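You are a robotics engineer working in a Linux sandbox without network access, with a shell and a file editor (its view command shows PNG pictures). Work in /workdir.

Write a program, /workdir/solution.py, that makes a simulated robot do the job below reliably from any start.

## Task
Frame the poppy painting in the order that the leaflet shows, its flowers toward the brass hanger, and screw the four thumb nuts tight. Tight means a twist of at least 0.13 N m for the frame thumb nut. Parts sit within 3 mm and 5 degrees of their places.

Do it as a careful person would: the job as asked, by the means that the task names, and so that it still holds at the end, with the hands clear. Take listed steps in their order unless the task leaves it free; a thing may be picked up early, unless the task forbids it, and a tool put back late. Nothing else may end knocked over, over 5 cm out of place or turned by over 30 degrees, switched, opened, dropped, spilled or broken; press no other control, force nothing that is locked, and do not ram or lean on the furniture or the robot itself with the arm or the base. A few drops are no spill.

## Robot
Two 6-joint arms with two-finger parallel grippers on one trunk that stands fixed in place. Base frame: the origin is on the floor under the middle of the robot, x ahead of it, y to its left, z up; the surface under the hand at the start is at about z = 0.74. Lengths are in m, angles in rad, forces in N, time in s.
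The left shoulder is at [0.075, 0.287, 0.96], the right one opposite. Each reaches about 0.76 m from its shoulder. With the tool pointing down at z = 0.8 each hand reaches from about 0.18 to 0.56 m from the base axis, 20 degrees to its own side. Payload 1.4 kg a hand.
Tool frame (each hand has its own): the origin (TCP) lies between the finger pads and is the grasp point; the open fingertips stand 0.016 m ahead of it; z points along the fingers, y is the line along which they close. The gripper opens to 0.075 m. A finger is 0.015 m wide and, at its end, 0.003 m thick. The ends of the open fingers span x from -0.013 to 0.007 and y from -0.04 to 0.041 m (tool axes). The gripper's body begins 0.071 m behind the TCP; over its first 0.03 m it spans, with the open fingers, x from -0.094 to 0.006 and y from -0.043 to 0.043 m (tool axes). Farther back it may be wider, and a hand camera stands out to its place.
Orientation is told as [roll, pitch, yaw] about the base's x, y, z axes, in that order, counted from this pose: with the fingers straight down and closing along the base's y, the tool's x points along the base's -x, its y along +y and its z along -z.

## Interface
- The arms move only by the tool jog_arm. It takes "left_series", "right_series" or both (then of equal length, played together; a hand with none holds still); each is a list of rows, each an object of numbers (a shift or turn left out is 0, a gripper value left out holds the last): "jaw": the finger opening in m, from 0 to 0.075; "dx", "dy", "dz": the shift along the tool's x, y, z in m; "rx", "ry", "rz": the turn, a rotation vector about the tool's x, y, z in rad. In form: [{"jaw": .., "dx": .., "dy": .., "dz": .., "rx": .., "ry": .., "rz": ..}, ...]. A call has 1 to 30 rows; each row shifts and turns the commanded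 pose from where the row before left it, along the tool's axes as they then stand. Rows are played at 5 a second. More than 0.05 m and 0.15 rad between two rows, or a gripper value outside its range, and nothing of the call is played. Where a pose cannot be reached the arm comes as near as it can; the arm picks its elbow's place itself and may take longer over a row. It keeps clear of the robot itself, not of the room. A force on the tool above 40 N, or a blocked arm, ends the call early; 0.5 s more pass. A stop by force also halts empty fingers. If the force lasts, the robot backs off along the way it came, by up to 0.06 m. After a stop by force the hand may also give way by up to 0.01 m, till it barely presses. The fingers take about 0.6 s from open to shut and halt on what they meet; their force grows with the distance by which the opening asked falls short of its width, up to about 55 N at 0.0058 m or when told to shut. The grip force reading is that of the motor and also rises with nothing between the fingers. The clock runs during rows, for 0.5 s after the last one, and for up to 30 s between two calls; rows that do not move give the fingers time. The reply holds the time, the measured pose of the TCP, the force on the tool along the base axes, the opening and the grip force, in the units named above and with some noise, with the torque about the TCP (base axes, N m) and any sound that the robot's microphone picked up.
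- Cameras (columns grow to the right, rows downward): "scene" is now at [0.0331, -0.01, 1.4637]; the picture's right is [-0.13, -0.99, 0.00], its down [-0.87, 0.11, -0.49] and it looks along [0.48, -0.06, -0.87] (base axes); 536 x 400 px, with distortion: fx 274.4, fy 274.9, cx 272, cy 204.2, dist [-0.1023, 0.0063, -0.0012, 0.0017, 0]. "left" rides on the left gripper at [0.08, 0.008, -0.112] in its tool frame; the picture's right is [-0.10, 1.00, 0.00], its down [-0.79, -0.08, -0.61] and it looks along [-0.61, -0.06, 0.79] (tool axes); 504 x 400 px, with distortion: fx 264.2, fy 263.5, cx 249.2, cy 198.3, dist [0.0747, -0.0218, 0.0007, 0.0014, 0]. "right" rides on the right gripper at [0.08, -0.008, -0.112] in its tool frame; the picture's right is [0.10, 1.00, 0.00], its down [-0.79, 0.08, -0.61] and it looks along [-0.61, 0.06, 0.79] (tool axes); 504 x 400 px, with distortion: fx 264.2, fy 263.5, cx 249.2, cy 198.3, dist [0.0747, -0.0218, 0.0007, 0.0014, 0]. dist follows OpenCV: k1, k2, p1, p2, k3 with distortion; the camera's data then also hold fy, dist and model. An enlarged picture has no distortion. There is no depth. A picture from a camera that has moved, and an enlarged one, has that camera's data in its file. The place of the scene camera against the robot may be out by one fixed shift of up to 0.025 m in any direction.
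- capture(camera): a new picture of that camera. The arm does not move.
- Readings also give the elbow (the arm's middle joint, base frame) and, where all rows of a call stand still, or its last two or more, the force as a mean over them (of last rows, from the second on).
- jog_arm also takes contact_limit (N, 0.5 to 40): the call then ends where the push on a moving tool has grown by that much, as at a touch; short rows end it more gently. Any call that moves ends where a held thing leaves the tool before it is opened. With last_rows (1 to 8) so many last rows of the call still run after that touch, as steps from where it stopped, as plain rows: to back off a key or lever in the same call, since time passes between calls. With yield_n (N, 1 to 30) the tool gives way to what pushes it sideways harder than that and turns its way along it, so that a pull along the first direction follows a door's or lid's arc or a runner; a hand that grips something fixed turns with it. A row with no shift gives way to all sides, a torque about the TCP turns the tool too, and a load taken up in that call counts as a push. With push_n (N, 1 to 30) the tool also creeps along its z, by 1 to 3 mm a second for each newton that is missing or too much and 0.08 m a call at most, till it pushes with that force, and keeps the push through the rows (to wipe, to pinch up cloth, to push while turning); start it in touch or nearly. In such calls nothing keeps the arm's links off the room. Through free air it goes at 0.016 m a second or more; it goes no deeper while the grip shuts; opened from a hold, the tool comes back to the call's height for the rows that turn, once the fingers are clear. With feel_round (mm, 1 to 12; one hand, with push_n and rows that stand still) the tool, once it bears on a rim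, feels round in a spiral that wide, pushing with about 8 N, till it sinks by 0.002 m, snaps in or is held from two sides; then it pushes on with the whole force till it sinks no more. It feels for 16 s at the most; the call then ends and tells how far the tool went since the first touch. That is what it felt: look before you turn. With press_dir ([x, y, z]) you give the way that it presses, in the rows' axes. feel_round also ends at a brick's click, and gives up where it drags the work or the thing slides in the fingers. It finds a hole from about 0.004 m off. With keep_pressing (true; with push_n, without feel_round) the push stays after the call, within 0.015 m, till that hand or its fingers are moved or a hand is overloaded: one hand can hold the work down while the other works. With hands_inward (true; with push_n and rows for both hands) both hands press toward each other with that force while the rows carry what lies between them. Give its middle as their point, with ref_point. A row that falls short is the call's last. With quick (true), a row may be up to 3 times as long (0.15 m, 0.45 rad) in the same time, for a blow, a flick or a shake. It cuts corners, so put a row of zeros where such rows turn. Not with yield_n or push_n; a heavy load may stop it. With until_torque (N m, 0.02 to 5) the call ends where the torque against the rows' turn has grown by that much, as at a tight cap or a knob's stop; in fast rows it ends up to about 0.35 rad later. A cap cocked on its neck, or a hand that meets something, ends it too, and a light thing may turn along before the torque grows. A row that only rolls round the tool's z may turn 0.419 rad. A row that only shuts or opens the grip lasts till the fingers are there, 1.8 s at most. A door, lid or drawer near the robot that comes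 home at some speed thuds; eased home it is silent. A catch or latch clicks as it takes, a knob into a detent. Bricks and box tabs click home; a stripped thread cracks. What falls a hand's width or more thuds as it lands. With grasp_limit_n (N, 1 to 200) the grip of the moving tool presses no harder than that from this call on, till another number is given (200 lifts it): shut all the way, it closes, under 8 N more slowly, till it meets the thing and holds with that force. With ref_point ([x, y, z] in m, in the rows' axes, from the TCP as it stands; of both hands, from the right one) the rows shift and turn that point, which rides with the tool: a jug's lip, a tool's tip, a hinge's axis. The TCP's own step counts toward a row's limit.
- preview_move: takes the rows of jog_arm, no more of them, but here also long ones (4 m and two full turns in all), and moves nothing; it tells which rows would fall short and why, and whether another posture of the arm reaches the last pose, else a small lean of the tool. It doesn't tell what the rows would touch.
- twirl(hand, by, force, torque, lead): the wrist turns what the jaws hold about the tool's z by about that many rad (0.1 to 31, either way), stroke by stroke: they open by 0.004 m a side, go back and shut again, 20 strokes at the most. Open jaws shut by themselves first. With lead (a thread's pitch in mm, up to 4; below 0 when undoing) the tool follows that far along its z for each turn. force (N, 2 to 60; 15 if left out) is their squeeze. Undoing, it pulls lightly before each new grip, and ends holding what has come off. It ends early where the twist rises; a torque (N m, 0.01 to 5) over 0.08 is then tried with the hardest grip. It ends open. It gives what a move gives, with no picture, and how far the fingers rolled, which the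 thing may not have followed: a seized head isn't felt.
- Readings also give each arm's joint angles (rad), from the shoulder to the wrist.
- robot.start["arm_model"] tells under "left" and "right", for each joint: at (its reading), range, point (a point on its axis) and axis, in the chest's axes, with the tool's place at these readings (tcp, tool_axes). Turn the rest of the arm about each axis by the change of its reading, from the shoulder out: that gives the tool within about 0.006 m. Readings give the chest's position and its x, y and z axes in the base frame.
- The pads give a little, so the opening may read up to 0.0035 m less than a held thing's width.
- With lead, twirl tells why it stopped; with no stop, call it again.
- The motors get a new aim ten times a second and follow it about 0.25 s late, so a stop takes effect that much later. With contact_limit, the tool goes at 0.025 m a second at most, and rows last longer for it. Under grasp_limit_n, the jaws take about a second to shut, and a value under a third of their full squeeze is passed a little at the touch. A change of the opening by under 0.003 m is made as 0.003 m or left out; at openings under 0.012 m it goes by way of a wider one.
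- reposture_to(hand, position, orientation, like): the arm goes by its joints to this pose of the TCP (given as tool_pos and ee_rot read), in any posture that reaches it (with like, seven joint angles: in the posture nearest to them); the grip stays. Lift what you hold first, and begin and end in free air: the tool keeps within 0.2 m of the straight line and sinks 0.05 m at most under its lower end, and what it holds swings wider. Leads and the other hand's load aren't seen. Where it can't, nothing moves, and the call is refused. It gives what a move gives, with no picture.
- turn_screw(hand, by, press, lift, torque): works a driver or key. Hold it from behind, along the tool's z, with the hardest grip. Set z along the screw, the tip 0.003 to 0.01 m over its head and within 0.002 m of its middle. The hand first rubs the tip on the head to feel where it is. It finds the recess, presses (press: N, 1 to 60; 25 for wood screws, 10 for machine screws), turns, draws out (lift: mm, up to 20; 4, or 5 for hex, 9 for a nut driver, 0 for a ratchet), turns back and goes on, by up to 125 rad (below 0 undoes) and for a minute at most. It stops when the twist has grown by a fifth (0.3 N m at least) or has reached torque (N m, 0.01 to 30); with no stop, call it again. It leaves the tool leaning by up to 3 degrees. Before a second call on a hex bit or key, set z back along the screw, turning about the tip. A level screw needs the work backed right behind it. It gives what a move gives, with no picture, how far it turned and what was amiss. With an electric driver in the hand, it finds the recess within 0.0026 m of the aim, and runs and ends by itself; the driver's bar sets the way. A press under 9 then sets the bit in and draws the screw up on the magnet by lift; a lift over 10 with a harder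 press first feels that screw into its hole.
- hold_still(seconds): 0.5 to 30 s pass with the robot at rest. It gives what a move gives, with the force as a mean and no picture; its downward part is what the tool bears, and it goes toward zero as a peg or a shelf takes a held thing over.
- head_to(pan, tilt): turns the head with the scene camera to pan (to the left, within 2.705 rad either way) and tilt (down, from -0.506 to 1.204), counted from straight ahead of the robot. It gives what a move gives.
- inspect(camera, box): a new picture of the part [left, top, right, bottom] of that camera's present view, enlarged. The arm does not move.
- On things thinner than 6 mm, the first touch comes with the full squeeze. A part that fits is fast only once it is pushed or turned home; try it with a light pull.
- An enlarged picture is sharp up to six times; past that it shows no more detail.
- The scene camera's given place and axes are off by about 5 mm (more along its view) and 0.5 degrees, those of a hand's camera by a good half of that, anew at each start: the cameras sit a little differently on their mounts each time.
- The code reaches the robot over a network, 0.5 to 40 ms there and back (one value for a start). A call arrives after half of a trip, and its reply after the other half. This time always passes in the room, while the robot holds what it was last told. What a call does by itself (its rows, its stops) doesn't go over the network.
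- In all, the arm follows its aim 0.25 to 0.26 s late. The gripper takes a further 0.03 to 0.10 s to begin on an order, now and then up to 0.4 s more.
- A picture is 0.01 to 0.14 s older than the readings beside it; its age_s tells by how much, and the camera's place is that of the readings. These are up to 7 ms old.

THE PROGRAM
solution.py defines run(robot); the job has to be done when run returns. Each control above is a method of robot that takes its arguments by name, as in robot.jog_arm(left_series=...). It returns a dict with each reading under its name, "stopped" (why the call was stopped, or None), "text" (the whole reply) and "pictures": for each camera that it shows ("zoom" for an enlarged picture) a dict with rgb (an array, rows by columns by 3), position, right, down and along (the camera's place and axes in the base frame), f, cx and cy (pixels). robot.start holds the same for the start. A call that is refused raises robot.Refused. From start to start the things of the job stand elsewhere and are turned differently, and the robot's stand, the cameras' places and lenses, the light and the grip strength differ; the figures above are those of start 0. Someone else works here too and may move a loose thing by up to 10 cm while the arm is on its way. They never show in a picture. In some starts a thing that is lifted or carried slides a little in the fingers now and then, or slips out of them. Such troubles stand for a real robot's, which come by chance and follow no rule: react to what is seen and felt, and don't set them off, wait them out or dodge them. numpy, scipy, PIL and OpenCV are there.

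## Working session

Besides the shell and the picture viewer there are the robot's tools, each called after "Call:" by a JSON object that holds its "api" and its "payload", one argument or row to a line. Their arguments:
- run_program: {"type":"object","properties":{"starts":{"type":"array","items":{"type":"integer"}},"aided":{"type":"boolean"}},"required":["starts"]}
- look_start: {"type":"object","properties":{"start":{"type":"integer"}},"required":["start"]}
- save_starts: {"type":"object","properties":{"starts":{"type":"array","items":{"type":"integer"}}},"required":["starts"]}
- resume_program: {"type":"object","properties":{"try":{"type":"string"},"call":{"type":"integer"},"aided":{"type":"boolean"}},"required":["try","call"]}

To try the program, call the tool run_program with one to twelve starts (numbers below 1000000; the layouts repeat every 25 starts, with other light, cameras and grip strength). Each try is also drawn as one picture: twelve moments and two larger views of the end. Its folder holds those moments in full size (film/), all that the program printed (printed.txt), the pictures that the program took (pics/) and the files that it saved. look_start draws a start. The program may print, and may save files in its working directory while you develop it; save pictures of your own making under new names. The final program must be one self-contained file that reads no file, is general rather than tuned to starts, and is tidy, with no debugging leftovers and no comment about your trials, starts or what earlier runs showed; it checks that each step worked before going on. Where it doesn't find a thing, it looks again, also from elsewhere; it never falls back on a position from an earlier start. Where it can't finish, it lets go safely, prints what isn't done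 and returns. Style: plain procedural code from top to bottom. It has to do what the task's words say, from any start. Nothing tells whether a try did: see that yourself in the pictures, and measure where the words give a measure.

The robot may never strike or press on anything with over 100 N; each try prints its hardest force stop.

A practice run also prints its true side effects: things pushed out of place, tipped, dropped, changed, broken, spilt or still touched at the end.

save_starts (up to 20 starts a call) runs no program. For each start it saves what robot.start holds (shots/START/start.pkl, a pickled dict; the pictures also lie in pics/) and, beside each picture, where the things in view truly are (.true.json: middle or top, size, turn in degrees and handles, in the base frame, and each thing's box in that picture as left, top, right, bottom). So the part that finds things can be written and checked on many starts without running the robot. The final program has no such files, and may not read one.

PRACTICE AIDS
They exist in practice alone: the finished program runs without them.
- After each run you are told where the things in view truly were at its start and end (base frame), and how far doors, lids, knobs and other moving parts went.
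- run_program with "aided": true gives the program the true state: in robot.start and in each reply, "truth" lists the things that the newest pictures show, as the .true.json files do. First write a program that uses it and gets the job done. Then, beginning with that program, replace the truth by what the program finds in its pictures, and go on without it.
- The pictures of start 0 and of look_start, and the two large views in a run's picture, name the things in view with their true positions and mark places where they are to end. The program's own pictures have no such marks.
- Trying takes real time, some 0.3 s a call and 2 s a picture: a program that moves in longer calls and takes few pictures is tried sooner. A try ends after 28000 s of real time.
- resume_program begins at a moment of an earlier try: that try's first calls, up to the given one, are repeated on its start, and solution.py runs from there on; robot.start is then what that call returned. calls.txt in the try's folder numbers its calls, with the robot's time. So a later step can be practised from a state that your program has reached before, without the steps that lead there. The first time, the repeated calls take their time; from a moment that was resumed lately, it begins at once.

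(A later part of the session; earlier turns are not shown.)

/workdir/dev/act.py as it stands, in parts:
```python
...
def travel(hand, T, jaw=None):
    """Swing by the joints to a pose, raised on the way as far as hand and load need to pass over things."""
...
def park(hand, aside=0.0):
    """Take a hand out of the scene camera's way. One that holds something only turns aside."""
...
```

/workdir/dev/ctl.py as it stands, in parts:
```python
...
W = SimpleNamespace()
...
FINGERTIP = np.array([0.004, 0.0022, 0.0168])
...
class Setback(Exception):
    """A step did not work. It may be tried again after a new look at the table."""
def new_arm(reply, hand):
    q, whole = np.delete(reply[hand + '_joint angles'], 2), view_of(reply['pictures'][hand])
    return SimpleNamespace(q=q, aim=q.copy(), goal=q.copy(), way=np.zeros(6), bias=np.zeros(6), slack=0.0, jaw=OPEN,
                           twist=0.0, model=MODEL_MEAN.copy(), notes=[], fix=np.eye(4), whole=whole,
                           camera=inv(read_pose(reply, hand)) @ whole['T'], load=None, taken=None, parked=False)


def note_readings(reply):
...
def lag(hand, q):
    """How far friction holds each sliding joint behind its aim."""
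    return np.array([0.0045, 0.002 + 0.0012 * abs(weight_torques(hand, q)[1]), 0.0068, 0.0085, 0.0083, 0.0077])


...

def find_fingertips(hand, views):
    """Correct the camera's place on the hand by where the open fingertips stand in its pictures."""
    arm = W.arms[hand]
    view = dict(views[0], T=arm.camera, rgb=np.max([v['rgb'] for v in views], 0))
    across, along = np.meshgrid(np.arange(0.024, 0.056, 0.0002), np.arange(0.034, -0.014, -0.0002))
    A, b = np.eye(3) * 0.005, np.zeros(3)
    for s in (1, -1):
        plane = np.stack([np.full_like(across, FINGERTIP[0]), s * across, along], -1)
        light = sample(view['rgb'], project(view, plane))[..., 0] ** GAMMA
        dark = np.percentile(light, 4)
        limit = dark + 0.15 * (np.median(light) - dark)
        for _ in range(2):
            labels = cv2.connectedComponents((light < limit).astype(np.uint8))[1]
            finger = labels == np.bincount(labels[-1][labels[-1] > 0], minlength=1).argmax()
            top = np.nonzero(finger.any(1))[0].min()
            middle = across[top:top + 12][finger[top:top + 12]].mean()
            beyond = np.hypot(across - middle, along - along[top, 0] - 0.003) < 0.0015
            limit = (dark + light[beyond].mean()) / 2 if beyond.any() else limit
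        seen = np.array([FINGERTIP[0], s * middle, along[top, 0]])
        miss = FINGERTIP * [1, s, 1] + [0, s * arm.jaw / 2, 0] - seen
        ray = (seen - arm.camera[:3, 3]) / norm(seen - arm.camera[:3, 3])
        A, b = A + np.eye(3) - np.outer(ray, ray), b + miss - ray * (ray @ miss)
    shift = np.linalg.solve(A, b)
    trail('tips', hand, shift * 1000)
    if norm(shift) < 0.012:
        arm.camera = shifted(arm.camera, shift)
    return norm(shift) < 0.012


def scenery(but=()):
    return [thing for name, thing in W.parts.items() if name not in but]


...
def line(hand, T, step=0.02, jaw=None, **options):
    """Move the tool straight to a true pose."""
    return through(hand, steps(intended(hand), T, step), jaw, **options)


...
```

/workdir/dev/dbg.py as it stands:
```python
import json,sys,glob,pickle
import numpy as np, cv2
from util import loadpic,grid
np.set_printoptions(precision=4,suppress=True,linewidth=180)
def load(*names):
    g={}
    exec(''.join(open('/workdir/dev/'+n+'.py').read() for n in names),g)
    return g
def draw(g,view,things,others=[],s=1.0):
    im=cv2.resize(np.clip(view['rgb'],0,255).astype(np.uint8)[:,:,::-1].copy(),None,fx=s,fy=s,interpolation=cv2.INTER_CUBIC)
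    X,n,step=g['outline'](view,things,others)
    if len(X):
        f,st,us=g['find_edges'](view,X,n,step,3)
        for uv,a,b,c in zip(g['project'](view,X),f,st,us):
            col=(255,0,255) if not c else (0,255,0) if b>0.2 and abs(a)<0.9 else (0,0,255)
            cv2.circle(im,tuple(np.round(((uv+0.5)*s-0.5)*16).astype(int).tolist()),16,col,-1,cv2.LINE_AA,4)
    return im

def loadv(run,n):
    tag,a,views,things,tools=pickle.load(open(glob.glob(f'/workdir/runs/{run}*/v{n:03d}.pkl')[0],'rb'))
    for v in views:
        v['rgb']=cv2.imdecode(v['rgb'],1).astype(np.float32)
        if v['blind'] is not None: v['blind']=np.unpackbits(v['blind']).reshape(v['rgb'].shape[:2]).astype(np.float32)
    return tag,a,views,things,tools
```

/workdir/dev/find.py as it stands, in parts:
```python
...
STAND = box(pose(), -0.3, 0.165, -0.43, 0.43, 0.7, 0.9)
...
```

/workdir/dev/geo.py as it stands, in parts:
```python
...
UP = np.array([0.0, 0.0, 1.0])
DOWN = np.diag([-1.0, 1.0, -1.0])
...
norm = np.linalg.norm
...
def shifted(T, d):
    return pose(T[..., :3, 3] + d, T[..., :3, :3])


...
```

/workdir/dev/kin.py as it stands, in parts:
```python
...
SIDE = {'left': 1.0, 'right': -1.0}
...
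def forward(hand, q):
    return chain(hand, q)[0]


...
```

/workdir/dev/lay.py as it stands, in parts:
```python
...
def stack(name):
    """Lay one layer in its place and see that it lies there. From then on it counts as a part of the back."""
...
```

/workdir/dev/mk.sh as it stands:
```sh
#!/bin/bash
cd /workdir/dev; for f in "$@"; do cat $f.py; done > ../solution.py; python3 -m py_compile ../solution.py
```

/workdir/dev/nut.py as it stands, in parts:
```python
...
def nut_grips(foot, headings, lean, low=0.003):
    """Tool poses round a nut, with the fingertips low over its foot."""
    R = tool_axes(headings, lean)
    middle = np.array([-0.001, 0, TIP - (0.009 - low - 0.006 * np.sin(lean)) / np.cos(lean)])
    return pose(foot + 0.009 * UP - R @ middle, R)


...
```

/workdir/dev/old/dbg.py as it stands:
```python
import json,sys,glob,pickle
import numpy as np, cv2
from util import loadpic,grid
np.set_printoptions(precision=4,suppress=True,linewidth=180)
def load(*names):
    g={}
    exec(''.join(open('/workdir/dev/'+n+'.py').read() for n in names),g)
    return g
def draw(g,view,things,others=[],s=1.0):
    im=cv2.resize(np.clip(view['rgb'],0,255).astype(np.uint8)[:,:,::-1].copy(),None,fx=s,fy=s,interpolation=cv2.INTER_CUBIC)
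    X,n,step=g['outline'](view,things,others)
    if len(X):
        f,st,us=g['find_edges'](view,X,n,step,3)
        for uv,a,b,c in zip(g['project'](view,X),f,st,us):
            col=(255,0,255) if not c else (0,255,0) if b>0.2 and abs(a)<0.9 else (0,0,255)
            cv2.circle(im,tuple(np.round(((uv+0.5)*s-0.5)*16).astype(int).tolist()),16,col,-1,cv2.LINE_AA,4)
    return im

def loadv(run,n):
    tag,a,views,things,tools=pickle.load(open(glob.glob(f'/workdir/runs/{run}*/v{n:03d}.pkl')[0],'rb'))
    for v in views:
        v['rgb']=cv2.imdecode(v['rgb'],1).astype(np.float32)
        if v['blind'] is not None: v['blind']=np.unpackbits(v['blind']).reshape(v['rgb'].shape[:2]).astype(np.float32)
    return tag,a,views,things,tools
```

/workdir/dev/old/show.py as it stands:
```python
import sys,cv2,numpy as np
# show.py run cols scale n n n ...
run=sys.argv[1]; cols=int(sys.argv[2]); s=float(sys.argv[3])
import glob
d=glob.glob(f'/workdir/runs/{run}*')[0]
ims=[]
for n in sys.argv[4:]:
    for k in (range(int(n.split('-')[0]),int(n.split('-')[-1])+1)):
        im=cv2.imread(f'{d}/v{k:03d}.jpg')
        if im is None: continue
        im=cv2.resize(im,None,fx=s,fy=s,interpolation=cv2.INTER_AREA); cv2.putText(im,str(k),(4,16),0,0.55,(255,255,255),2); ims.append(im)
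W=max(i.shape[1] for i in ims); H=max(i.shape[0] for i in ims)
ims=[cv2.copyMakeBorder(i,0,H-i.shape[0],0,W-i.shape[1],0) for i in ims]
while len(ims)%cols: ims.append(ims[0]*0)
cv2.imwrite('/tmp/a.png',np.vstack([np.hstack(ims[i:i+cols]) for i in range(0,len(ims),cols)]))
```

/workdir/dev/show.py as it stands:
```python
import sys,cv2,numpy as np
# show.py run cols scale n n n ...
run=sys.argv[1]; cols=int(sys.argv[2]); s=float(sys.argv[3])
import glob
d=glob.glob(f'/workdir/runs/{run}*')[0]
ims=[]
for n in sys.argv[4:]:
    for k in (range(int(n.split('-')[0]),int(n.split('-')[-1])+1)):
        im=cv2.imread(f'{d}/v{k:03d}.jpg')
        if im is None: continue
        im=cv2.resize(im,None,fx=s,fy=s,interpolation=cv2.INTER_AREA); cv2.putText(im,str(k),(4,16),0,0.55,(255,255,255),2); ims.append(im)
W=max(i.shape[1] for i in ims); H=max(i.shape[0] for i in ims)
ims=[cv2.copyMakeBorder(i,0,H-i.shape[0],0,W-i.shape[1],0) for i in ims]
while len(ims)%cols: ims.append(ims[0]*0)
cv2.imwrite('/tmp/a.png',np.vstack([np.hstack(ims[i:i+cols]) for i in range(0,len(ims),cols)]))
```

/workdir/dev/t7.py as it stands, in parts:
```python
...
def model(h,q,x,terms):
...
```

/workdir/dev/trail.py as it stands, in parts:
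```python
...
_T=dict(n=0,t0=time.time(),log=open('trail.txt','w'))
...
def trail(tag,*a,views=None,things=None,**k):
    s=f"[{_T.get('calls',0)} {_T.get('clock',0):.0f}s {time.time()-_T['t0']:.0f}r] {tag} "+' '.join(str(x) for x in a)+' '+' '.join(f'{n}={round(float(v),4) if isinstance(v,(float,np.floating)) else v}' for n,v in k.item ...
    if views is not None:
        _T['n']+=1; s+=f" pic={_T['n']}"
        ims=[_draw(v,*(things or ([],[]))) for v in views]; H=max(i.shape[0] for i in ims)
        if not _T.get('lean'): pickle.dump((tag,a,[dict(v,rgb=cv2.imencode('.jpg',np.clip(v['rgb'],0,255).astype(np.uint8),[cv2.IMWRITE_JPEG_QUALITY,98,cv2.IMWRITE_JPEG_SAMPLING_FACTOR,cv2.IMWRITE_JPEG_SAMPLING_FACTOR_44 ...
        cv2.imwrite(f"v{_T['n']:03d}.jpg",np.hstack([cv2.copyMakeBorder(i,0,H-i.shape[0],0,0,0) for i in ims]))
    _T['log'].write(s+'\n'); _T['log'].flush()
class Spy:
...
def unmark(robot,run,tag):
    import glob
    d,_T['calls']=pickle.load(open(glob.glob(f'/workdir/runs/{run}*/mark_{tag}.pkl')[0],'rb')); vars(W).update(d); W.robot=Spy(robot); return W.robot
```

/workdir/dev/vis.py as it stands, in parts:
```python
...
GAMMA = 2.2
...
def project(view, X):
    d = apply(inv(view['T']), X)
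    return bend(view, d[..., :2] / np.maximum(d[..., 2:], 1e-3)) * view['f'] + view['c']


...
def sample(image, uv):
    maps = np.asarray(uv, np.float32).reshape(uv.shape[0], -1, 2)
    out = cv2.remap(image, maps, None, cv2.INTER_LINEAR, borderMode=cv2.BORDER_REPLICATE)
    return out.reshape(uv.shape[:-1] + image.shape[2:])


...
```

View /tmp/a.png

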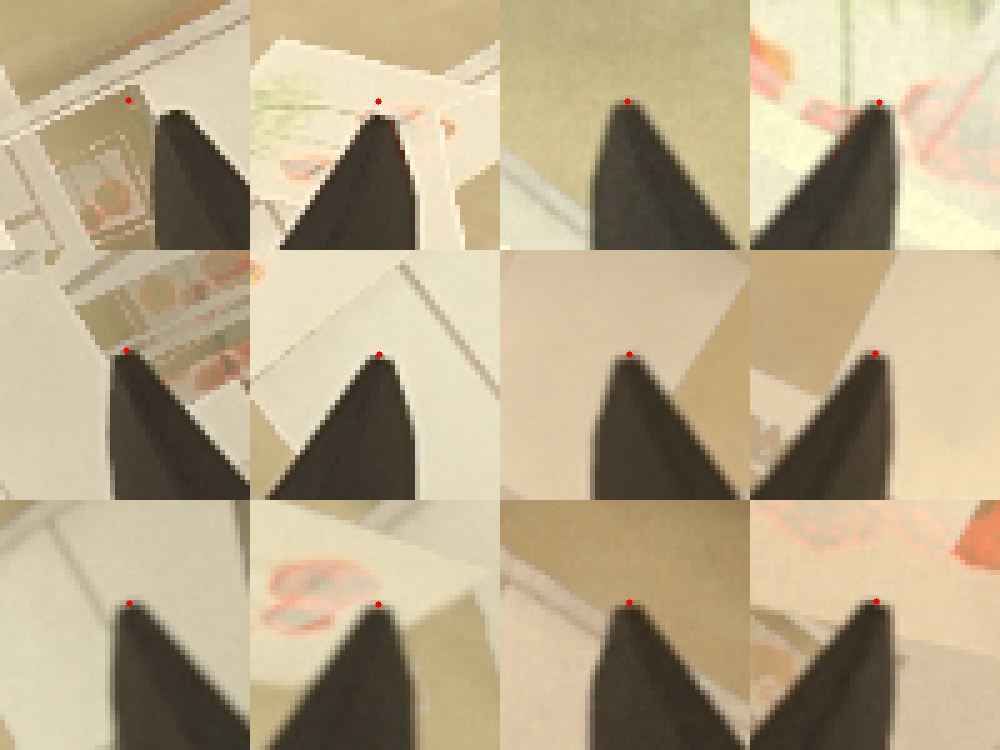

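```bash
cd /workdir/dev && python3 - <<'E'
s=open('ctl.py').read()
a=s.index("def find_fingertips(hand, views):"); b=s.index("def scenery(but=()):")
s=s[:a]+'''def find_fingertips(hand, views):
    """Correct the camera's place on the hand by where the open fingertips stand in its pictures."""
    arm = W.arms[hand]
    view = dict(views[0], T=arm.camera, rgb=np.max([v['rgb'] for v in views], 0))
    across, along = np.meshgrid(np.arange(0.024, 0.056, 0.0002), np.arange(0.034, -0.014, -0.0002))
    rows, misses = [0.07 * np.eye(3)], [np.zeros(3)]
    for s in (1, -1):
        plane = np.stack([np.full_like(across, FINGERTIP[0]), s * across, along], -1)
        light = sample(view['rgb'], project(view, plane))[..., 0] ** GAMMA
        dark = np.percentile(light, 4)
        labels = cv2.connectedComponents((light < dark + 0.12 * (np.median(light) - dark)).astype(np.uint8))[1]
        core = labels == np.bincount(labels[-1][labels[-1] > 0], minlength=1).argmax()
        ground = cv2.dilate(light, np.ones((17, 17)))
        finger = core | (cv2.dilate(core.astype(np.uint8), np.ones((11, 11))) > 0) & (light < (dark + ground) / 2)
        top = np.nonzero(finger.any(1))[0].min()
        seen = np.array([FINGERTIP[0], s * across[top:top + 12][finger[top:top + 12]].mean(), along[top, 0]])
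        ray = (seen - arm.camera[:3, 3]) / norm(seen - arm.camera[:3, 3])
        rows.append(np.eye(3) - np.outer(ray, ray))
        misses.append(rows[-1] @ (FINGERTIP * [1, s, 1] + [0, s * arm.jaw / 2, 0] - seen))
    rows, misses = np.vstack(rows), np.concatenate(misses)
    shift = np.linalg.lstsq(rows, misses, rcond=None)[0]
    trail('tips', hand, shift * 1000, norm(rows @ shift - misses) * 1000)
    if norm(rows @ shift - misses) > 0.0016:
        raise Setback(f'the {hand} camera does not show its fingertips clearly')
    arm.camera = shifted(arm.camera, shift)


'''+s[b:]
open('ctl.py','w').write(s)
E
cat > t18.py <<'E'
from dbg import *
g=load('geo','kin','vis','ctl'); g['trail']=lambda *a,**k:print(a); globals().update(g)
import re
for d in sorted(glob.glob('/workdir/runs/032_*')+glob.glob('/workdir/runs/023_*')+glob.glob('/workdir/runs/024_*')):
    L=open(d+'/trail.txt').read().split('\n')
    for i,l in enumerate(L):
        if ' tips ' not in l: continue
        hand=l.split()[4]; old=np.array([float(x) for x in re.findall(r'-?\d+\.\d*',l.split(hand)[1])][:3])/1000
        ns=[int(x.split('pic=')[1]) for x in L[i+1:i+5]]; views=[]
        for n in ns:
            t=pickle.load(open(f'{d}/v{n:03d}.pkl','rb')); v=t[2][0]; v['rgb']=cv2.imdecode(v['rgb'],1).astype(np.float32); views.append(v)
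        m=pickle.load(open(sorted(glob.glob(d+'/mark_*.pkl'))[0],'rb'))[0]
        W.arms=m['arms']; a=W.arms[hand]; a.camera=shifted(a.camera,-old); a.jaw=t[4][hand][1]
        print(d[-11:],old*1000,end=' ')
        try: find_fingertips(hand,views)
        except Setback as e: print(e)
E
python3 t18.py
```

```text
023_start13 [-0.34  1.75 -1.81] ('tips', 'left', array([-0.4532,  1.803 , -1.6178]), np.float64(0.1735501804871859))
023_start13 [ 3.91 -2.36 -8.88] ('tips', 'right', array([ 3.9248, -2.339 , -8.9015]), np.float64(0.7141475079920657))
023_start21 [ 0.59  1.29 -5.83] ('tips', 'left', array([ 0.6011,  1.3046, -5.945 ]), np.float64(0.4408737276694239))
023_start21 [ 1.73 -1.58 -6.25] ('tips', 'right', array([ 1.8525, -1.5967, -6.2513]), np.float64(0.48412214303795403))
023_start24 [ 2.18 -2.38 -2.04] ('tips', 'left', array([ 1.9058, -2.3272, -1.7844]), np.float64(0.28870325578484146))
023_start24 [ 1.83  0.81 -3.91] ('tips', 'right', array([ 1.8693,  0.8151, -3.9705]), np.float64(0.3181704154785716))
/023_start5 [-4.28  2.97 -0.36] ('tips', 'left', array([-4.248 ,  2.9806, -0.3208]), np.float64(0.3649747419247518))
/023_start5 [-0.78 -3.08 -2.05] ('tips', 'right', array([-0.9537, -3.0929, -1.9481]), np.float64(0.2654300889320752))
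/032_start2 [-0.38 -1.6   0.44] ('tips', 'left', array([-0.3681, -1.5743,  0.5265]), np.float64(0.2451704419945781))
/032_start2 [-2.16 -0.21  0.61] ('tips', 'right', array([-2.136 , -0.1894,  0.5744]), np.float64(0.2601401138641892))
032_start21 [ 0.58  1.3  -5.91] ('tips', 'left', array([ 0.6249,  1.364 , -6.0873]), np.float64(0.4678976103355138))
032_start21 [ 1.74 -1.59 -6.26] ('tips', 'right', array([ 1.8786, -1.6139, -6.1937]), np.float64(0.49769551929742206))
032_start24 [  5.43   0.42 -10.28] ('tips', 'left', array([ 2.2483, -2.3697, -1.9457]), np.float64(0.3080064258556222))
032_start24 [ 1.75  0.83 -3.88] ('tips', 'right', array([ 1.8328,  0.8036, -3.9085]), np.float64(0.3129909498511805))
```

```bash
cd /workdir && awk '/MARK frame call/{f=1} f{print} /SETBACK/{if(f)exit}' runs/032_start2/trail.txt | cut -c1-190; grep -h "spot back" runs/032_start2*/trail.txt | cut -c1-100 | sed -n '1,6p;18,24p'
```

```text
[260 466s 637r] MARK frame call 260 
[260 466s 637r] NUT nut 3 [ 219.84 -300.62  740.  ] (np.float64(0.024634744061172206), np.float64(-1.5746545318992593), 0.5) 
[260 466s 637r] FETCH nut 3 0.5 [ 419.84 -350.62  740.  ] 1.0 
[260 466s 637r] travel left [ 210.  350. 1000.] lift=0.0 room=-0.0064 margin=0.2244
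[261 473s 640r] travel right [ 219.87 -293.39  820.14] lift=0.03 room=0.002 margin=0.105
[263 478s 643r] locate right share=0.8627 count=44 off=[  0.03   6.17   5.38  -6.28   2.23 -15.52] pic=192
[264 478s 643r] nut seen [0.17 4.46 4.63] clarity=0.9722 pic=193
[266 480s 645r] nut seen [-0.36 -0.1   1.12] clarity=0.9861 pic=194
[268 481s 647r] nut seen [-0.41 -0.02  0.35] clarity=0.9722 pic=195
[269 482s 647r] straddle [  5.88   3.52  -8.42   5.58 -18.58   5.12] 
[270 485s 650r] jaw 0.0192 0.022 25.4 
[271 486s 651r] travel right [ 412.69 -349.61  800.14] lift=0.015 room=0.002 margin=0.7334
[273 492s 658r] locate right share=0.6912 count=47 off=[ -2.61   1.58   1.2   -3.32  -5.   -17.82] pic=196
[276 498s 663r] NUT nut 3 [ 419.84 -350.62  740.  ] (np.float64(1.0), np.float64(-0.1397465217899258), 0.26) 
[276 498s 663r] travel right [ 415.78 -350.05  820.52] lift=0.0 room=0.002 margin=0.8496
[278 500s 664r] locate right share=0.6064 count=57 off=[11.73 -4.52  5.86 17.93 52.96 38.33] pic=197
[279 500s 665r] nut seen [-1.7   0.22  3.53] clarity=0.9333 pic=198
[281 502s 667r] nut seen [ 0.24 -0.06  0.34] clarity=1.0 pic=199
[283 503s 668r] nut seen [ 0.01 -0.49  0.75] clarity=1.0 pic=200
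[284 504s 669r] straddle [  7.16  -0.94  -0.09   1.22 -34.2  -10.37] 
[285 507s 672r] jaw 0.0198 0.022 22.7 
[286 508s 674r] MARK nut0_held call 286 
[286 508s 674r] travel right [ 532.03 -131.06  830.45] lift=0.0 room=0.002 margin=0.3901
[288 512s 679r] locate right share=0.4472 count=89 off=[ -4.2    1.26   3.22  -7.86   2.62 -34.65] pic=201
[288 512s 679r] refit back [-1.59 -2.57 -0.   -0.    0.   11.11] share=0.5482 count=92 pic=202
[288 512s 679r] locate right share=0.5476 count=94 off=[-0.95 -0.21  1.14 -1.09  0.55 -0.84] pic=203
[289 512s 680r] nut seen [ 4.47  1.88 -4.06] clarity=0.8528 pic=204
[291 515s 683r] touch 3.9520898035515435 9.398965687982042 
[293 516s 686r] nut seen [-0.41 -0.04 -0.  ] clarity=0.8694 pic=205
[295 519s 690r] pin [-3.1 -0.7  0. ] score=0.8904 pic=206
[297 522s 694r] pin [-0.8 -0.7  0. ] score=0.894 pic=207
[299 525s 698r] pin [-0.3  0.   0. ] score=0.8924 pic=208
[301 528s 702r] pin [0.  0.4 0. ] score=0.8986 pic=209
[303 531s 706r] pin [ 0.6 -0.2  0. ] score=0.8993 pic=210
[303 531s 706r] over stud [ 0.6   1.79 -1.08 -1.69 -1.21 -2.96] 
[304 534s 709r] ON STUD 0 -11.327057822184953 [ -0.74  -1.02 -12.41] 
[305 534s 710r] TRUE nut [0.525, -0.163, 0.788] yaw 39.0 tilt 2 [0.781, 0.795] back [493. -59.] -105.0 
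[307 536s 712r] MARK nut0_on call 307 
[307 536s 712r] SCREW 0 0.26 2.205691720700567 -1.634032633686958 
[307 536s 712r] travel right [ 532.79 -158.51  860.52] lift=0.0 room=0.002 margin=0.3701
[309 538s 715r] locate right share=0.4 count=62 off=[  3.77   1.4   -0.23  -9.38  48.61 -15.65] pic=211
[310 538s 716r] nut seen [ -6.05  -7.78 -13.72] clarity=1.0 pic=212
[312 541s 718r] nut seen [-2.33  1.23  4.49] clarity=0.7 pic=213
[314 542s 719r] nut seen [-0.25  0.55 -0.39] clarity=0.6528 pic=214
[315 543s 719r] straddle [-1.98 -1.09 -8.22  0.17  3.07  1.21] 
[317 545s 721r] nut seen [-4.45  2.68  8.21] clarity=0.4827 pic=215
[319 547s 723r] nut seen [-15.87 -16.24  26.04] clarity=0.4973 pic=216
[321 549s 725r] nut seen [-48.58  64.34 -64.06] clarity=0.247 pic=217
[321 549s 725r] shifts [-4.45  2.68  8.21  0.    0.    0.    0.    0.    0.    0.    0.    0.  ] 
[322 556s 744r] jaw 0.0239 0.022 11.2 
[323 559s 755r] TURN 0 0.61 -1.634032633686958 twist=-0.01 rise=-0.0 jaw=0.0
[325 561s 757r] TRUE nut [0.58, -0.215, 0.75] yaw -50.0 tilt 90 [0.736, 0.765] back [493. -60.] -105.0 
[327 564s 760r] nut seen [-29.63  41.95 -56.68] clarity=0.0999 pic=218
[328 568s 770r] jaw 0.004 0.022 11.2 
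[328 568s 770r] SETBACK the fingers did not close on the part 
[10 7s 10r] spot back [496. -40.] 84.0 score=0.8265
[341 581s 784r] spot back [500. -66.] 72.0 score=0.0
[351 587s 791r] spot back [500. -66.] 72.0 score=0.0
[361 594s 800r] spot back [502. -68.] 72.0 score=0.0
[371 600s 808r] spot back [500. -66.] 72.0 score=0.0
[379 602s 814r] spot back [500. -66.] 72.0 score=0.0
[10 7s 9r] spot back [412.   8.] -88.00000000000003 score=0.8742
[119 210s 259r] spot back [414.  12.] -88.00000000000003 score=0.7362
[244 444s 563r] spot back [422.  12.] -88.00000000000003 score=0.0
[254 450s 571r] spot back [420.  12.] -88.00000000000003 score=0.0
[264 456s 580r] spot back [424.  14.] -88.00000000000003 score=0.0
[274 463s 587r] spot back [422.  12.] -88.00000000000003 score=0.0
[282 465s 592r] spot back [422.  12.] -88.00000000000003 score=0.0
```

```bash
cd /workdir && python3 dev/show.py 032_start2/ 4 0.75 197-204 210-217; sed -n 278,286p runs/032_start2/calls.txt | cut -c1-400
```

```text
278 499.7 s capture
279 499.9 s inspect
280 501.9 s jog_arm
281 501.9 s inspect
282 503.1 s jog_arm
283 503.2 s inspect
284 504.1 s jog_arm
285 506.7 s jog_arm
286 508.2 s jog_arm[ WARN:0@0.010] global loadsave.cpp:275 findDecoder imread_('/workdir/runs/032_start2/v040.pkl/v197.jpg'): can't open/read file: check file path/integrity
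[ WARN:0@0.010] global loadsave.cpp:275 findDecoder imread_('/workdir/runs/032_start2/v040.pkl/v198.jpg'): can't open/read file: check file path/integrity
[ WARN:0@0.010] global loadsave.cpp:275 findDecoder imread_('/workdir/runs/032_start2/v040.pkl/v199.jpg'): can't open/read file: check file path/integrity
[ WARN:0@0.010] global loadsave.cpp:275 findDecoder imread_('/workdir/runs/032_start2/v040.pkl/v200.jpg'): can't open/read file: check file path/integrity
[ WARN:0@0.010] global loadsave.cpp:275 findDecoder imread_('/workdir/runs/032_start2/v040.pkl/v201.jpg'): can't open/read file: check file path/integrity
[ WARN:0@0.010] global loadsave.cpp:275 findDecoder imread_('/workdir/runs/032_start2/v040.pkl/v202.jpg'): can't open/read file: check file path/integrity
[ WARN:0@0.010] global loadsave.cpp:275 findDecoder imread_('/workdir/runs/032_start2/v040.pkl/v203.jpg'): can't open/read file: check file path/integrity
[ WARN:0@0.010] global loadsave.cpp:275 findDecoder imread_('/workdir/runs/032_start2/v040.pkl/v204.jpg'): can't open/read file: check file path/integrity
[ WARN:0@0.010] global loadsave.cpp:275 findDecoder imread_('/workdir/runs/032_start2/v040.pkl/v210.jpg'): can't open/read file: check file path/integrity
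[ WARN:0@0.010] global loadsave.cpp:275 findDecoder imread_('/workdir/runs/032_start2/v040.pkl/v211.jpg'): can't open/read file: check file path/integrity
[ WARN:0@0.010] global loadsave.cpp:275 findDecoder imread_('/workdir/runs/032_start2/v040.pkl/v212.jpg'): can't open/read file: check file path/integrity
[ WARN:0@0.010] global loadsave.cpp:275 findDecoder imread_('/workdir/runs/032_start2/v040.pkl/v213.jpg'): can't open/read file: check file path/integrity
[ WARN:0@0.010] global loadsave.cpp:275 findDecoder imread_('/workdir/runs/032_start2/v040.pkl/v214.jpg'): can't open/read file: check file path/integrity
[ WARN:0@0.010] global loadsave.cpp:275 findDecoder imread_('/workdir/runs/032_start2/v040.pkl/v215.jpg'): can't open/read file: check file path/integrity
[ WARN:0@0.010] global loadsave.cpp:275 findDecoder imread_('/workdir/runs/032_start2/v040.pkl/v216.jpg'): can't open/read file: check file path/integrity
[ WARN:0@0.010] global loadsave.cpp:275 findDecoder imread_('/workdir/runs/032_start2/v040.pkl/v217.jpg'): can't open/read file: check file path/integrity
Traceback (most recent call last):
  File "/workdir/dev/show.py", line 12, in <module>
    W=max(i.shape[1] for i in ims); H=max(i.shape[0] for i in ims)
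ValueError: max() iterable argument is empty
```

View /tmp/a.png

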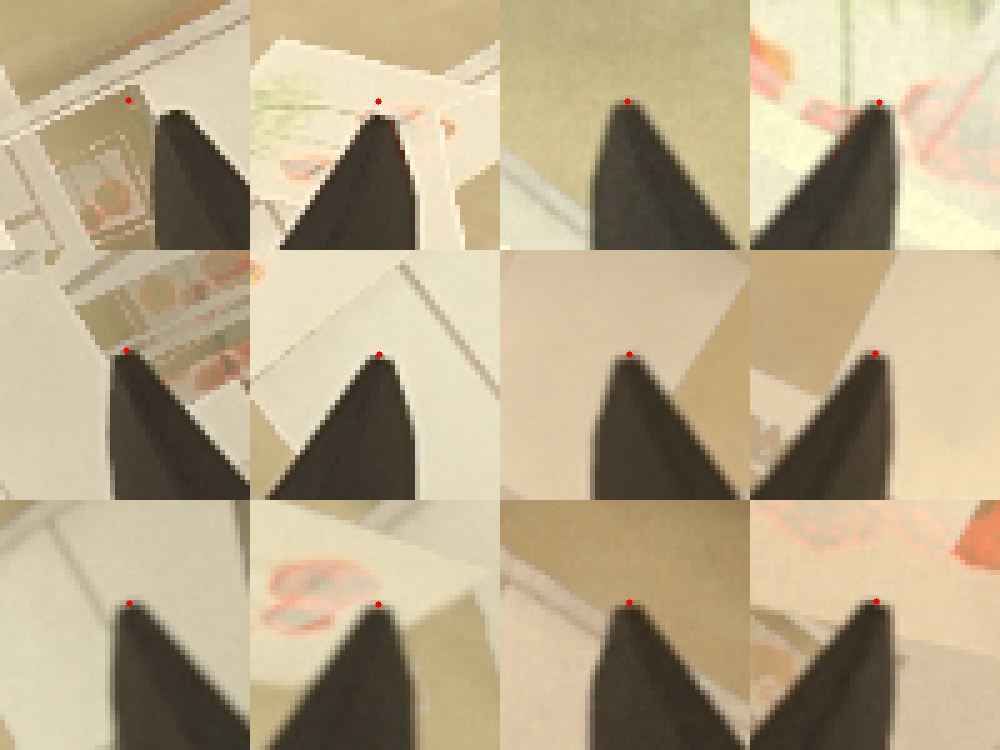

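```bash
cd /workdir && sed -i "s|d=glob.glob(f'/workdir/runs/{run}\*')\[0\]|d=sorted(glob.glob(f'/workdir/runs/{run}*'))[0]|" dev/show.py && sed -i "s|glob.glob(f'/workdir/runs/{run}\*/v{n:03d}.pkl')\[0\]|sorted(glob.glob(f'/workdir/runs/{run}*'))[0]+f'/v{n:03d}.pkl'|" dev/dbg.py && sed -i "s|glob.glob(f'/workdir/runs/{run}\*/mark_{tag}.pkl')\[0\]|sorted(glob.glob(f'/workdir/runs/{run}*'))[0]+f'/mark_{tag}.pkl'|" dev/trail.py && python3 dev/show.py 032_start2 4 0.75 197-204 210-217
```

```text
(no output)
```

View /tmp/a.png

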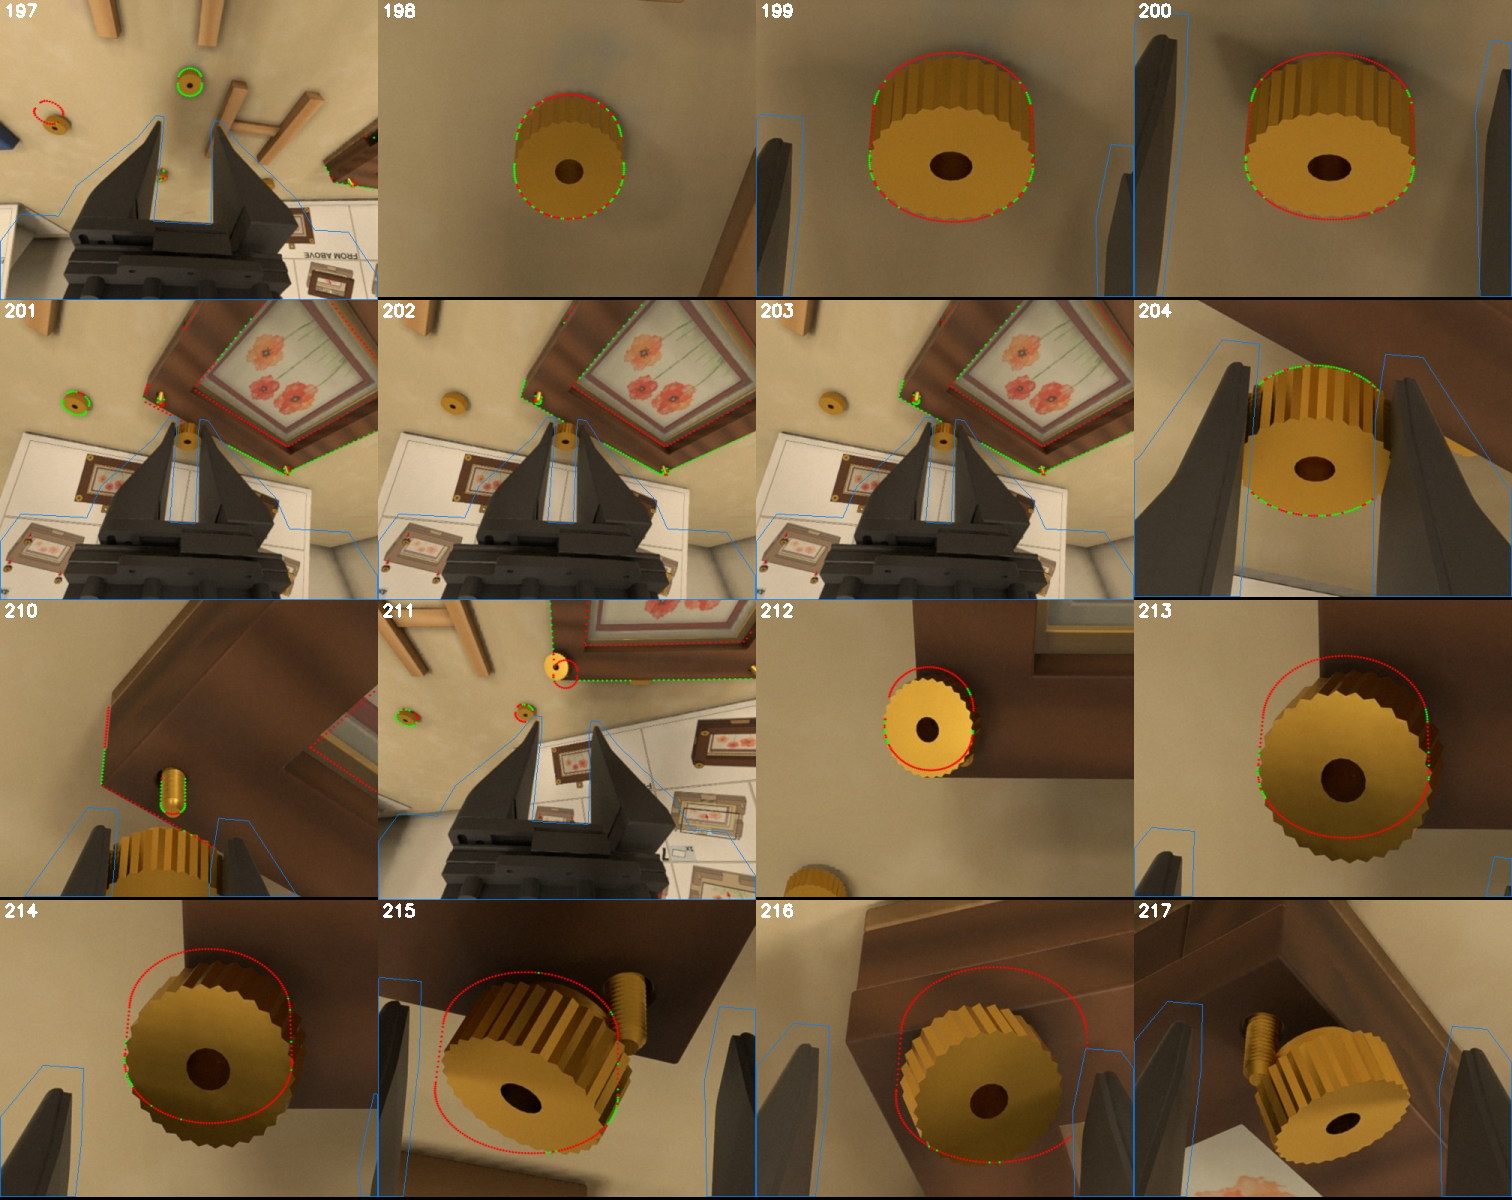

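```bash
cd /workdir/dev && grep -hE "at grip|scooped|\] over " ../runs/032_start2/trail.txt | cut -c1-100 | head -30; cat > t19.py <<'E'
from dbg import *
g=load('geo','kin','vis','ctl'); globals().update(g)
for n in list(range(192,201))+list(range(203,215)):
    tag,a,views,things,tools=loadv('032_start2',n); T=tools['right'][0]
    print(n,tag,(T[:3,3]*1000).round(1),'lean',np.arccos(-T[2,2]).round(3),'roll',T[2,1].round(3))
for m in ('frame','nut0_held','nut0_on'):
    a=pickle.load(open(f'/workdir/runs/032_start2/mark_{m}.pkl','rb'))[0]['arms']['right']
    print(m,'q',a.q,'\n aim-q',(a.aim-a.q)*1000,'\n goal-q',(a.goal-a.q)*1000,'\n bias',a.bias*1000,a.way,'lag',lag('right',a.q)*1000,np.degrees(a.model[:6]))
E
python3 t19.py
```

```text
[42 76s 80r] at grip [-1.87 -1.62 -1.85 -6.99 10.7   4.94] 
[54 105s 119r] at grip [ 2.7  -0.65  2.25 -2.53 -1.43 -3.08] 
[67 124s 144r] scooped [ 1.02 -0.4   0.75 -2.57 10.4  -8.23] 
[79 140s 166r] over painting [ -0.41  -8.41  -1.39 -11.66  -0.09 -24.17] 
[82 144s 170r] over painting [ 0.39 -2.7   2.41  7.72 -3.47 -7.6 ] 
[85 148s 175r] over painting [ 0.78 -1.05  1.14  0.12  0.96  1.8 ] 
[104 186s 219r] at grip [  1.02   0.85   0.14   2.74  -4.21 -13.37] 
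[111 198s 240r] over red [ -2.73  -0.52  -1.02 -15.26 -14.21  -6.02] 
[113 201s 246r] over red [ 1.66 -0.9   1.37 -0.61  1.03 -1.59] 
[115 204s 252r] over red [ 0.68  0.05  0.32  1.7  -3.53  0.61] 
[132 241s 298r] at grip [ 0.53 -0.33 -0.96  1.56  0.86 -3.74] 
[140 259s 328r] over cream [-3.12 -1.97  1.84 -3.97  2.6  -4.39] 
[142 262s 334r] over cream [ 0.13 -0.02 -2.05 -3.51  0.32  2.16] 
[159 301s 388r] at grip [ 0.22 -0.09  1.75  0.97 -3.75 -1.04] 
[166 312s 407r] over gilt [ -1.41  -2.24   2.11 -12.99  -3.09   0.05] 
[168 316s 413r] over gilt [-0.86 -0.22 -2.49 -2.28  9.34  0.74] 
[187 354s 473r] scooped [-1.62  2.01  1.05 -2.64 -3.82 -5.49] 
[199 370s 496r] over pane [-1.78  1.57 -0.6  -3.56 -3.71  5.43] 
[202 374s 501r] over pane [ 0.87  0.44 -0.29 -0.39 -4.81 -1.69] 
[224 419s 571r] at grip [ 1.79  1.33  1.4   2.8  -2.78 -0.48] 
[231 429s 587r] over frame [ 0.85  0.29  2.26 -4.16  3.07 -3.77] 
[233 432s 592r] over frame [ 0.34 -1.2   0.65 -1.89 -0.11  0.21] 
[235 436s 595r] over frame [-0.38  1.    0.75 -0.53 -5.81 -2.41] 
[237 439s 599r] over frame [ 0.27  0.19 -1.57  0.2   1.44 -2.32] 
[245 448s 613r] over frame [-2.01  0.69 -2.84  6.86 11.64  3.91] 
[247 451s 616r] over frame [ 0.73 -0.08 -0.18 -2.37 -2.26 -0.17] 
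[303 531s 706r] over stud [ 0.6   1.79 -1.08 -1.69 -1.21 -2.96] 
192 locate [ 221.2 -294.   834.3] lean 0.496 roll 0.001
193 nut seen [ 221.2 -287.9  839.7] lean 0.502 roll -0.001
194 nut seen [ 217.6 -295.5  781.9] lean 0.499 roll -0.008
195 nut seen [ 213.7 -296.9  768.9] lean 0.506 roll -0.019
196 locate [ 406.1 -343.3  797.6] lean 0.464 roll 0.012
197 locate [ 409.5 -347.   817.4] lean 0.225 roll -0.002
198 nut seen [ 421.2 -351.5  823.3] lean 0.17 roll 0.008
199 nut seen [ 409.7 -349.4  779.3] lean 0.23 roll 0.0
200 nut seen [ 405.7 -349.3  763.9] lean 0.228 roll -0.004
203 locate [ 531.9 -136.5  820.9] lean 0.222 roll 0.001
204 nut seen [ 531.  -136.7  822. ] lean 0.221 roll 0.0
205 nut seen [ 528.7 -134.7  830.3] lean 0.254 roll -0.006
206 pin [ 525.5 -164.2  832.5] lean 0.261 roll -0.005
207 pin [ 521.4 -164.6  822.8] lean 0.264 roll 0.002
208 pin [ 520.7 -165.   822.4] lean 0.258 roll -0.0
209 pin [ 522.8 -163.5  821.4] lean 0.259 roll -0.002
210 pin [ 522.5 -166.9  823.4] lean 0.259 roll 0.002
211 locate [ 536.9 -157.4  865.1] lean 0.253 roll -0.004
212 nut seen [ 536.9 -157.4  865.1] lean 0.253 roll -0.004
213 nut seen [ 536.8 -158.9  827.8] lean 0.272 roll -0.001
214 nut seen [ 536.7 -156.7  816.6] lean 0.263 roll 0.011
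frame q [-0.9207 -0.3221  2.002   1.1907  1.5732 -0.0055] 
 aim-q [-17.8207 -18.1903   7.7815  14.8967  -2.9404 -10.9501] 
 goal-q [ -7.841    3.3575  -8.8163   2.2556  -7.9237 -15.1836] 
 bias [ -5.4797 -16.4459   9.7978   4.1411  -3.3167  -3.4665] [-1. -1.  1.  1.  1.  1.] lag [4.5    5.0618 6.8    8.5    8.3    7.7   ] [0.7072 0.2083 0.6575 0.0941 0.3528 0.3867]
nut0_held q [-0.1188  0.3597  2.1243  0.3655  1.6015  0.0423] 
 aim-q [ 11.2511  17.7187  32.2577 -66.0996   6.5345   1.6982] 
 goal-q [  0.0893 -12.0532   7.0058 -34.5996  -4.1651   9.2071] 
 bias [  6.6617  40.      32.0519 -40.       2.3996   0.1911] [ 1. -1. -1.  1.  1. -1.] lag [ 4.5    10.2481  6.8     8.5     8.3     7.7   ] [0.7072 0.2083 0.6575 0.0941 0.3528 0.3867]
nut0_on q [0.2882 0.8176 1.2699 0.778  1.5619 0.0002] 
 aim-q [ 15.7501 -16.7906  62.8035 -62.4495  12.1798  11.9417] 
 goal-q [ -2.0304  -8.3506  29.6035 -30.9495  -1.0757  -3.9063] 
 bias [ 13.2805   6.3314  40.     -40.       4.9555   8.1479] [ 1. -1. -1.  1.  1.  1.] lag [ 4.5    14.8435  6.8     8.5     8.3     7.7   ] [0.7072 0.2083 0.6575 0.0941 0.3528 0.3867]
```

```bash
cd /workdir/dev && cat > exp23.py <<'E'
def run(robot):
    robot=Spy(robot)
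    vars(W).update(robot=robot, arms={hand: new_arm(robot.start, hand) for hand in SIDE}, parts={}, room=[STAND], last='right')
    h='right'; a=W.arms[h]
    def say(tag):
        r=_T['last']; keep=[l for l in r['text'].split('\n') if not any(l.startswith(k) for k in ('left_','right_','chest','head pan','clock'))]
        trail(tag,(a.aim-a.q)*1000,keep,[k for k in r if not k.startswith(('left_','right_'))])
    park('right'); say('park')
    T=nut_grips(np.array([0.22,-0.30,0.74]),-1.57,0.5)
    travel(h,shifted(T,0.06*UP),0.04); say('over')
    line(h,shifted(T,0.02*UP),0.007); say('low')
    travel(h,shifted(nut_grips(np.array([0.42,-0.35,0.74]),-0.14,0.26),0.1*UP)); say('away')
    P=forward(h,a.aim); e=Rotation.from_matrix(P[:3,:3]@DOWN.T).as_euler('xyz')
    note_readings(robot.reposture_to(hand=h,position=P[:3,3].tolist(),orientation=e.tolist())); say('reposture')
    a.bias[:]=0; a.goal=a.aim.copy()
    travel(h,shifted(nut_grips(np.array([0.52,-0.3,0.74]),0,0.26),0.1*UP)); say('next')
    note_readings(robot.jog_arm(right_series=[dict(dx=-0.03)]*6)); say('far')
    note_readings(robot.jog_arm(right_series=[dict(dx=0.03)]*6)); say('back')
E
./mk.sh geo kin vis ctl plan act find shove lay nut trail exp23
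```

```text
(no output)
```

Call:
{"api": "run_program", "payload": {
  "starts": [2]
}}

```text
start 2: the program ran to its end; ended at 18 s after 8 calls; force stops 0; side effects: none; picture: runs/033_start2/film.png
truly, at the start (base frame, m): frame back middle [0.482, -0.035, 0.763], turned 86.0 degrees; poppy painting middle [0.473, -0.277, 0.755], turned -102.0 degrees; red window mount middle [0.279, 0.032, 0.755], turned -96.0 degrees; cream window mount middle [0.317, -0.359, 0.755], turned -97.0 degrees; gilt slip middle [0.284, -0.179, 0.755], turned -87.0 degrees; acrylic pane middle [0.308, 0.219, 0.755], turned -71.0 degrees; walnut frame middle [0.496, 0.201, 0.746], turned -77.0 degrees; frame thumb nut middle [0.567, -0.397, 0.746], turned -64.0 degrees; frame thumb nut middle [0.22, -0.294, 0.746], turned -68.0 degrees; frame thumb nut middle [0.596, -0.232, 0.746], turned -95.0 degrees; frame thumb nut middle [0.454, -0.494, 0.746], turned 6.0 degrees; sheet rest middle [0.279, 0.032, 0.747], turned -96.0 degrees; sheet rest middle [0.317, -0.359, 0.747], turned -97.0 degrees; sheet rest middle [0.473, -0.277, 0.747], turned -102.0 degrees; sheet rest middle [0.284, -0.179, 0.747], turned -87.0 degrees; sheet rest middle [0.308, 0.219, 0.747], turned -71.0 degrees
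truly, at the end (base frame, m): frame back middle [0.482, -0.035, 0.763], turned 86.0 degrees; poppy painting middle [0.473, -0.277, 0.755], turned -102.0 degrees; red window mount middle [0.279, 0.032, 0.755], turned -96.0 degrees; cream window mount middle [0.317, -0.359, 0.755], turned -97.0 degrees; gilt slip middle [0.284, -0.179, 0.755], turned -87.0 degrees; acrylic pane middle [0.308, 0.219, 0.755], turned -71.0 degrees; walnut frame middle [0.496, 0.201, 0.746], turned -77.0 degrees; frame thumb nut middle [0.567, -0.397, 0.746], turned -64.0 degrees; frame thumb nut middle [0.22, -0.294, 0.746], turned -68.0 degrees; frame thumb nut middle [0.596, -0.232, 0.746], turned -95.0 degrees; frame thumb nut middle [0.454, -0.494, 0.746], turned 6.0 degrees; sheet rest middle [0.473, -0.277, 0.747], turned -102.0 degrees; sheet rest middle [0.317, -0.359, 0.747], turned -97.0 degrees; sheet rest middle [0.284, -0.179, 0.747], turned -87.0 degrees; sheet rest middle [0.279, 0.032, 0.747], turned -96.0 degrees; sheet rest middle [0.308, 0.219, 0.747], turned -71.0 degrees
```

```bash
cd /workdir && cut -c1-900 runs/033_start2/trail.txt
```

```text
[0 0s 0r] travel right [ 190. -470. 1000.] lift=0.0 room=0.002 margin=0.3348
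[1 3s 2r] park [ 2.66 -6.95  5.39 -5.01  4.77 11.68] ["right joints allow a turn about the tool's z of: [2.269, -2.269]"] ['stopped', 'text', 'clock', "right joints allow a turn about the tool's z of", 'chest position', 'chest axes', 'head pan, tilt', 'pictures'] 
[1 3s 2r] travel right [ 219.99 -292.77  820.14] lift=0.03 room=0.002 margin=0.1575
[2 6s 3r] over [  3.09  34.94  19.79 -51.56  14.88   4.71] ["right hand out of reach, approached as far as the arm can: row 13 (row 13: the arm would meet the robot's body; short by 0.009 m and 0.0 rad)", "right joints allow a turn about the tool's z of: [0.0, -3.142]"] ['stopped', 'text', 'clock', 'right hand out of reach, approached as far as the arm can', "right joints allow a turn about the tool's z of", 'chest position', 'chest axes', 'head pan, tilt', 'pictures'] 
[3 8s 4r] low [ -3.97  50.2   18.22 -63.94   7.48  -5.84] ["right joints allow a turn about the tool's z of: [0.0, -0.175]"] ['stopped', 'text', 'clock', "right joints allow a turn about the tool's z of", 'chest position', 'chest axes', 'head pan, tilt', 'pictures'] 
[3 8s 4r] travel right [ 415.94 -349.43  860.52] lift=0.015 room=0.002 margin=0.7937
[4 12s 6r] away [ -7.22  32.7  -10.85 -16.08  -9.16  -8.15] ["right joints allow a turn about the tool's z of: [2.094, -2.094]"] ['stopped', 'text', 'clock', "right joints allow a turn about the tool's z of", 'chest position', 'chest axes', 'head pan, tilt', 'pictures'] 
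[5 13s 7r] reposture [-5.39 14.04 -9.71 -4.5  -9.64 -6.38] [] ['stopped', 'text', 'clock', 'chest position', 'chest axes', 'head pan, tilt', 'pictures'] 
[5 13s 7r] travel right [ 515.9  -300.    860.52] lift=0.0 room=0.002 margin=0.5175
[6 15s 8r] next [  1.95   4.07  12.69 -10.78   4.15   0.39] ["right joints allow a turn about the tool's z of: [2.094, -2.094]"] ['stopped', 'text', 'clock', "right joints allow a turn about the tool's z of", 'chest position', 'chest axes', 'head pan, tilt', 'pictures'] 
[7 16s 9r] far [   2.68 -478.04  970.84 -476.1     4.36    1.15] ["right hand out of reach, approached as far as the arm can: row 3 (row 3: the arm can't take that pose from this posture; short by 0.017 m and 0.0 rad)", "right joints allow a turn about the tool's z of: [2.094, -2.094]"] ['stopped', 'text', 'clock', 'right hand out of reach, approached as far as the arm can', "right joints allow a turn about the tool's z of", 'chest position', 'chest axes', 'head pan, tilt', 'pictures'] 
[8 18s 10r] back [   4.67  326.62 -642.39  305.66    4.52    1.09] ["right joints allow a turn about the tool's z of: [2.094, -2.094]"] ['stopped', 'text', 'clock', "right joints allow a turn about the tool's z of", 'chest position', 'chest axes', 'head pan, tilt', 'pictures'] 
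```

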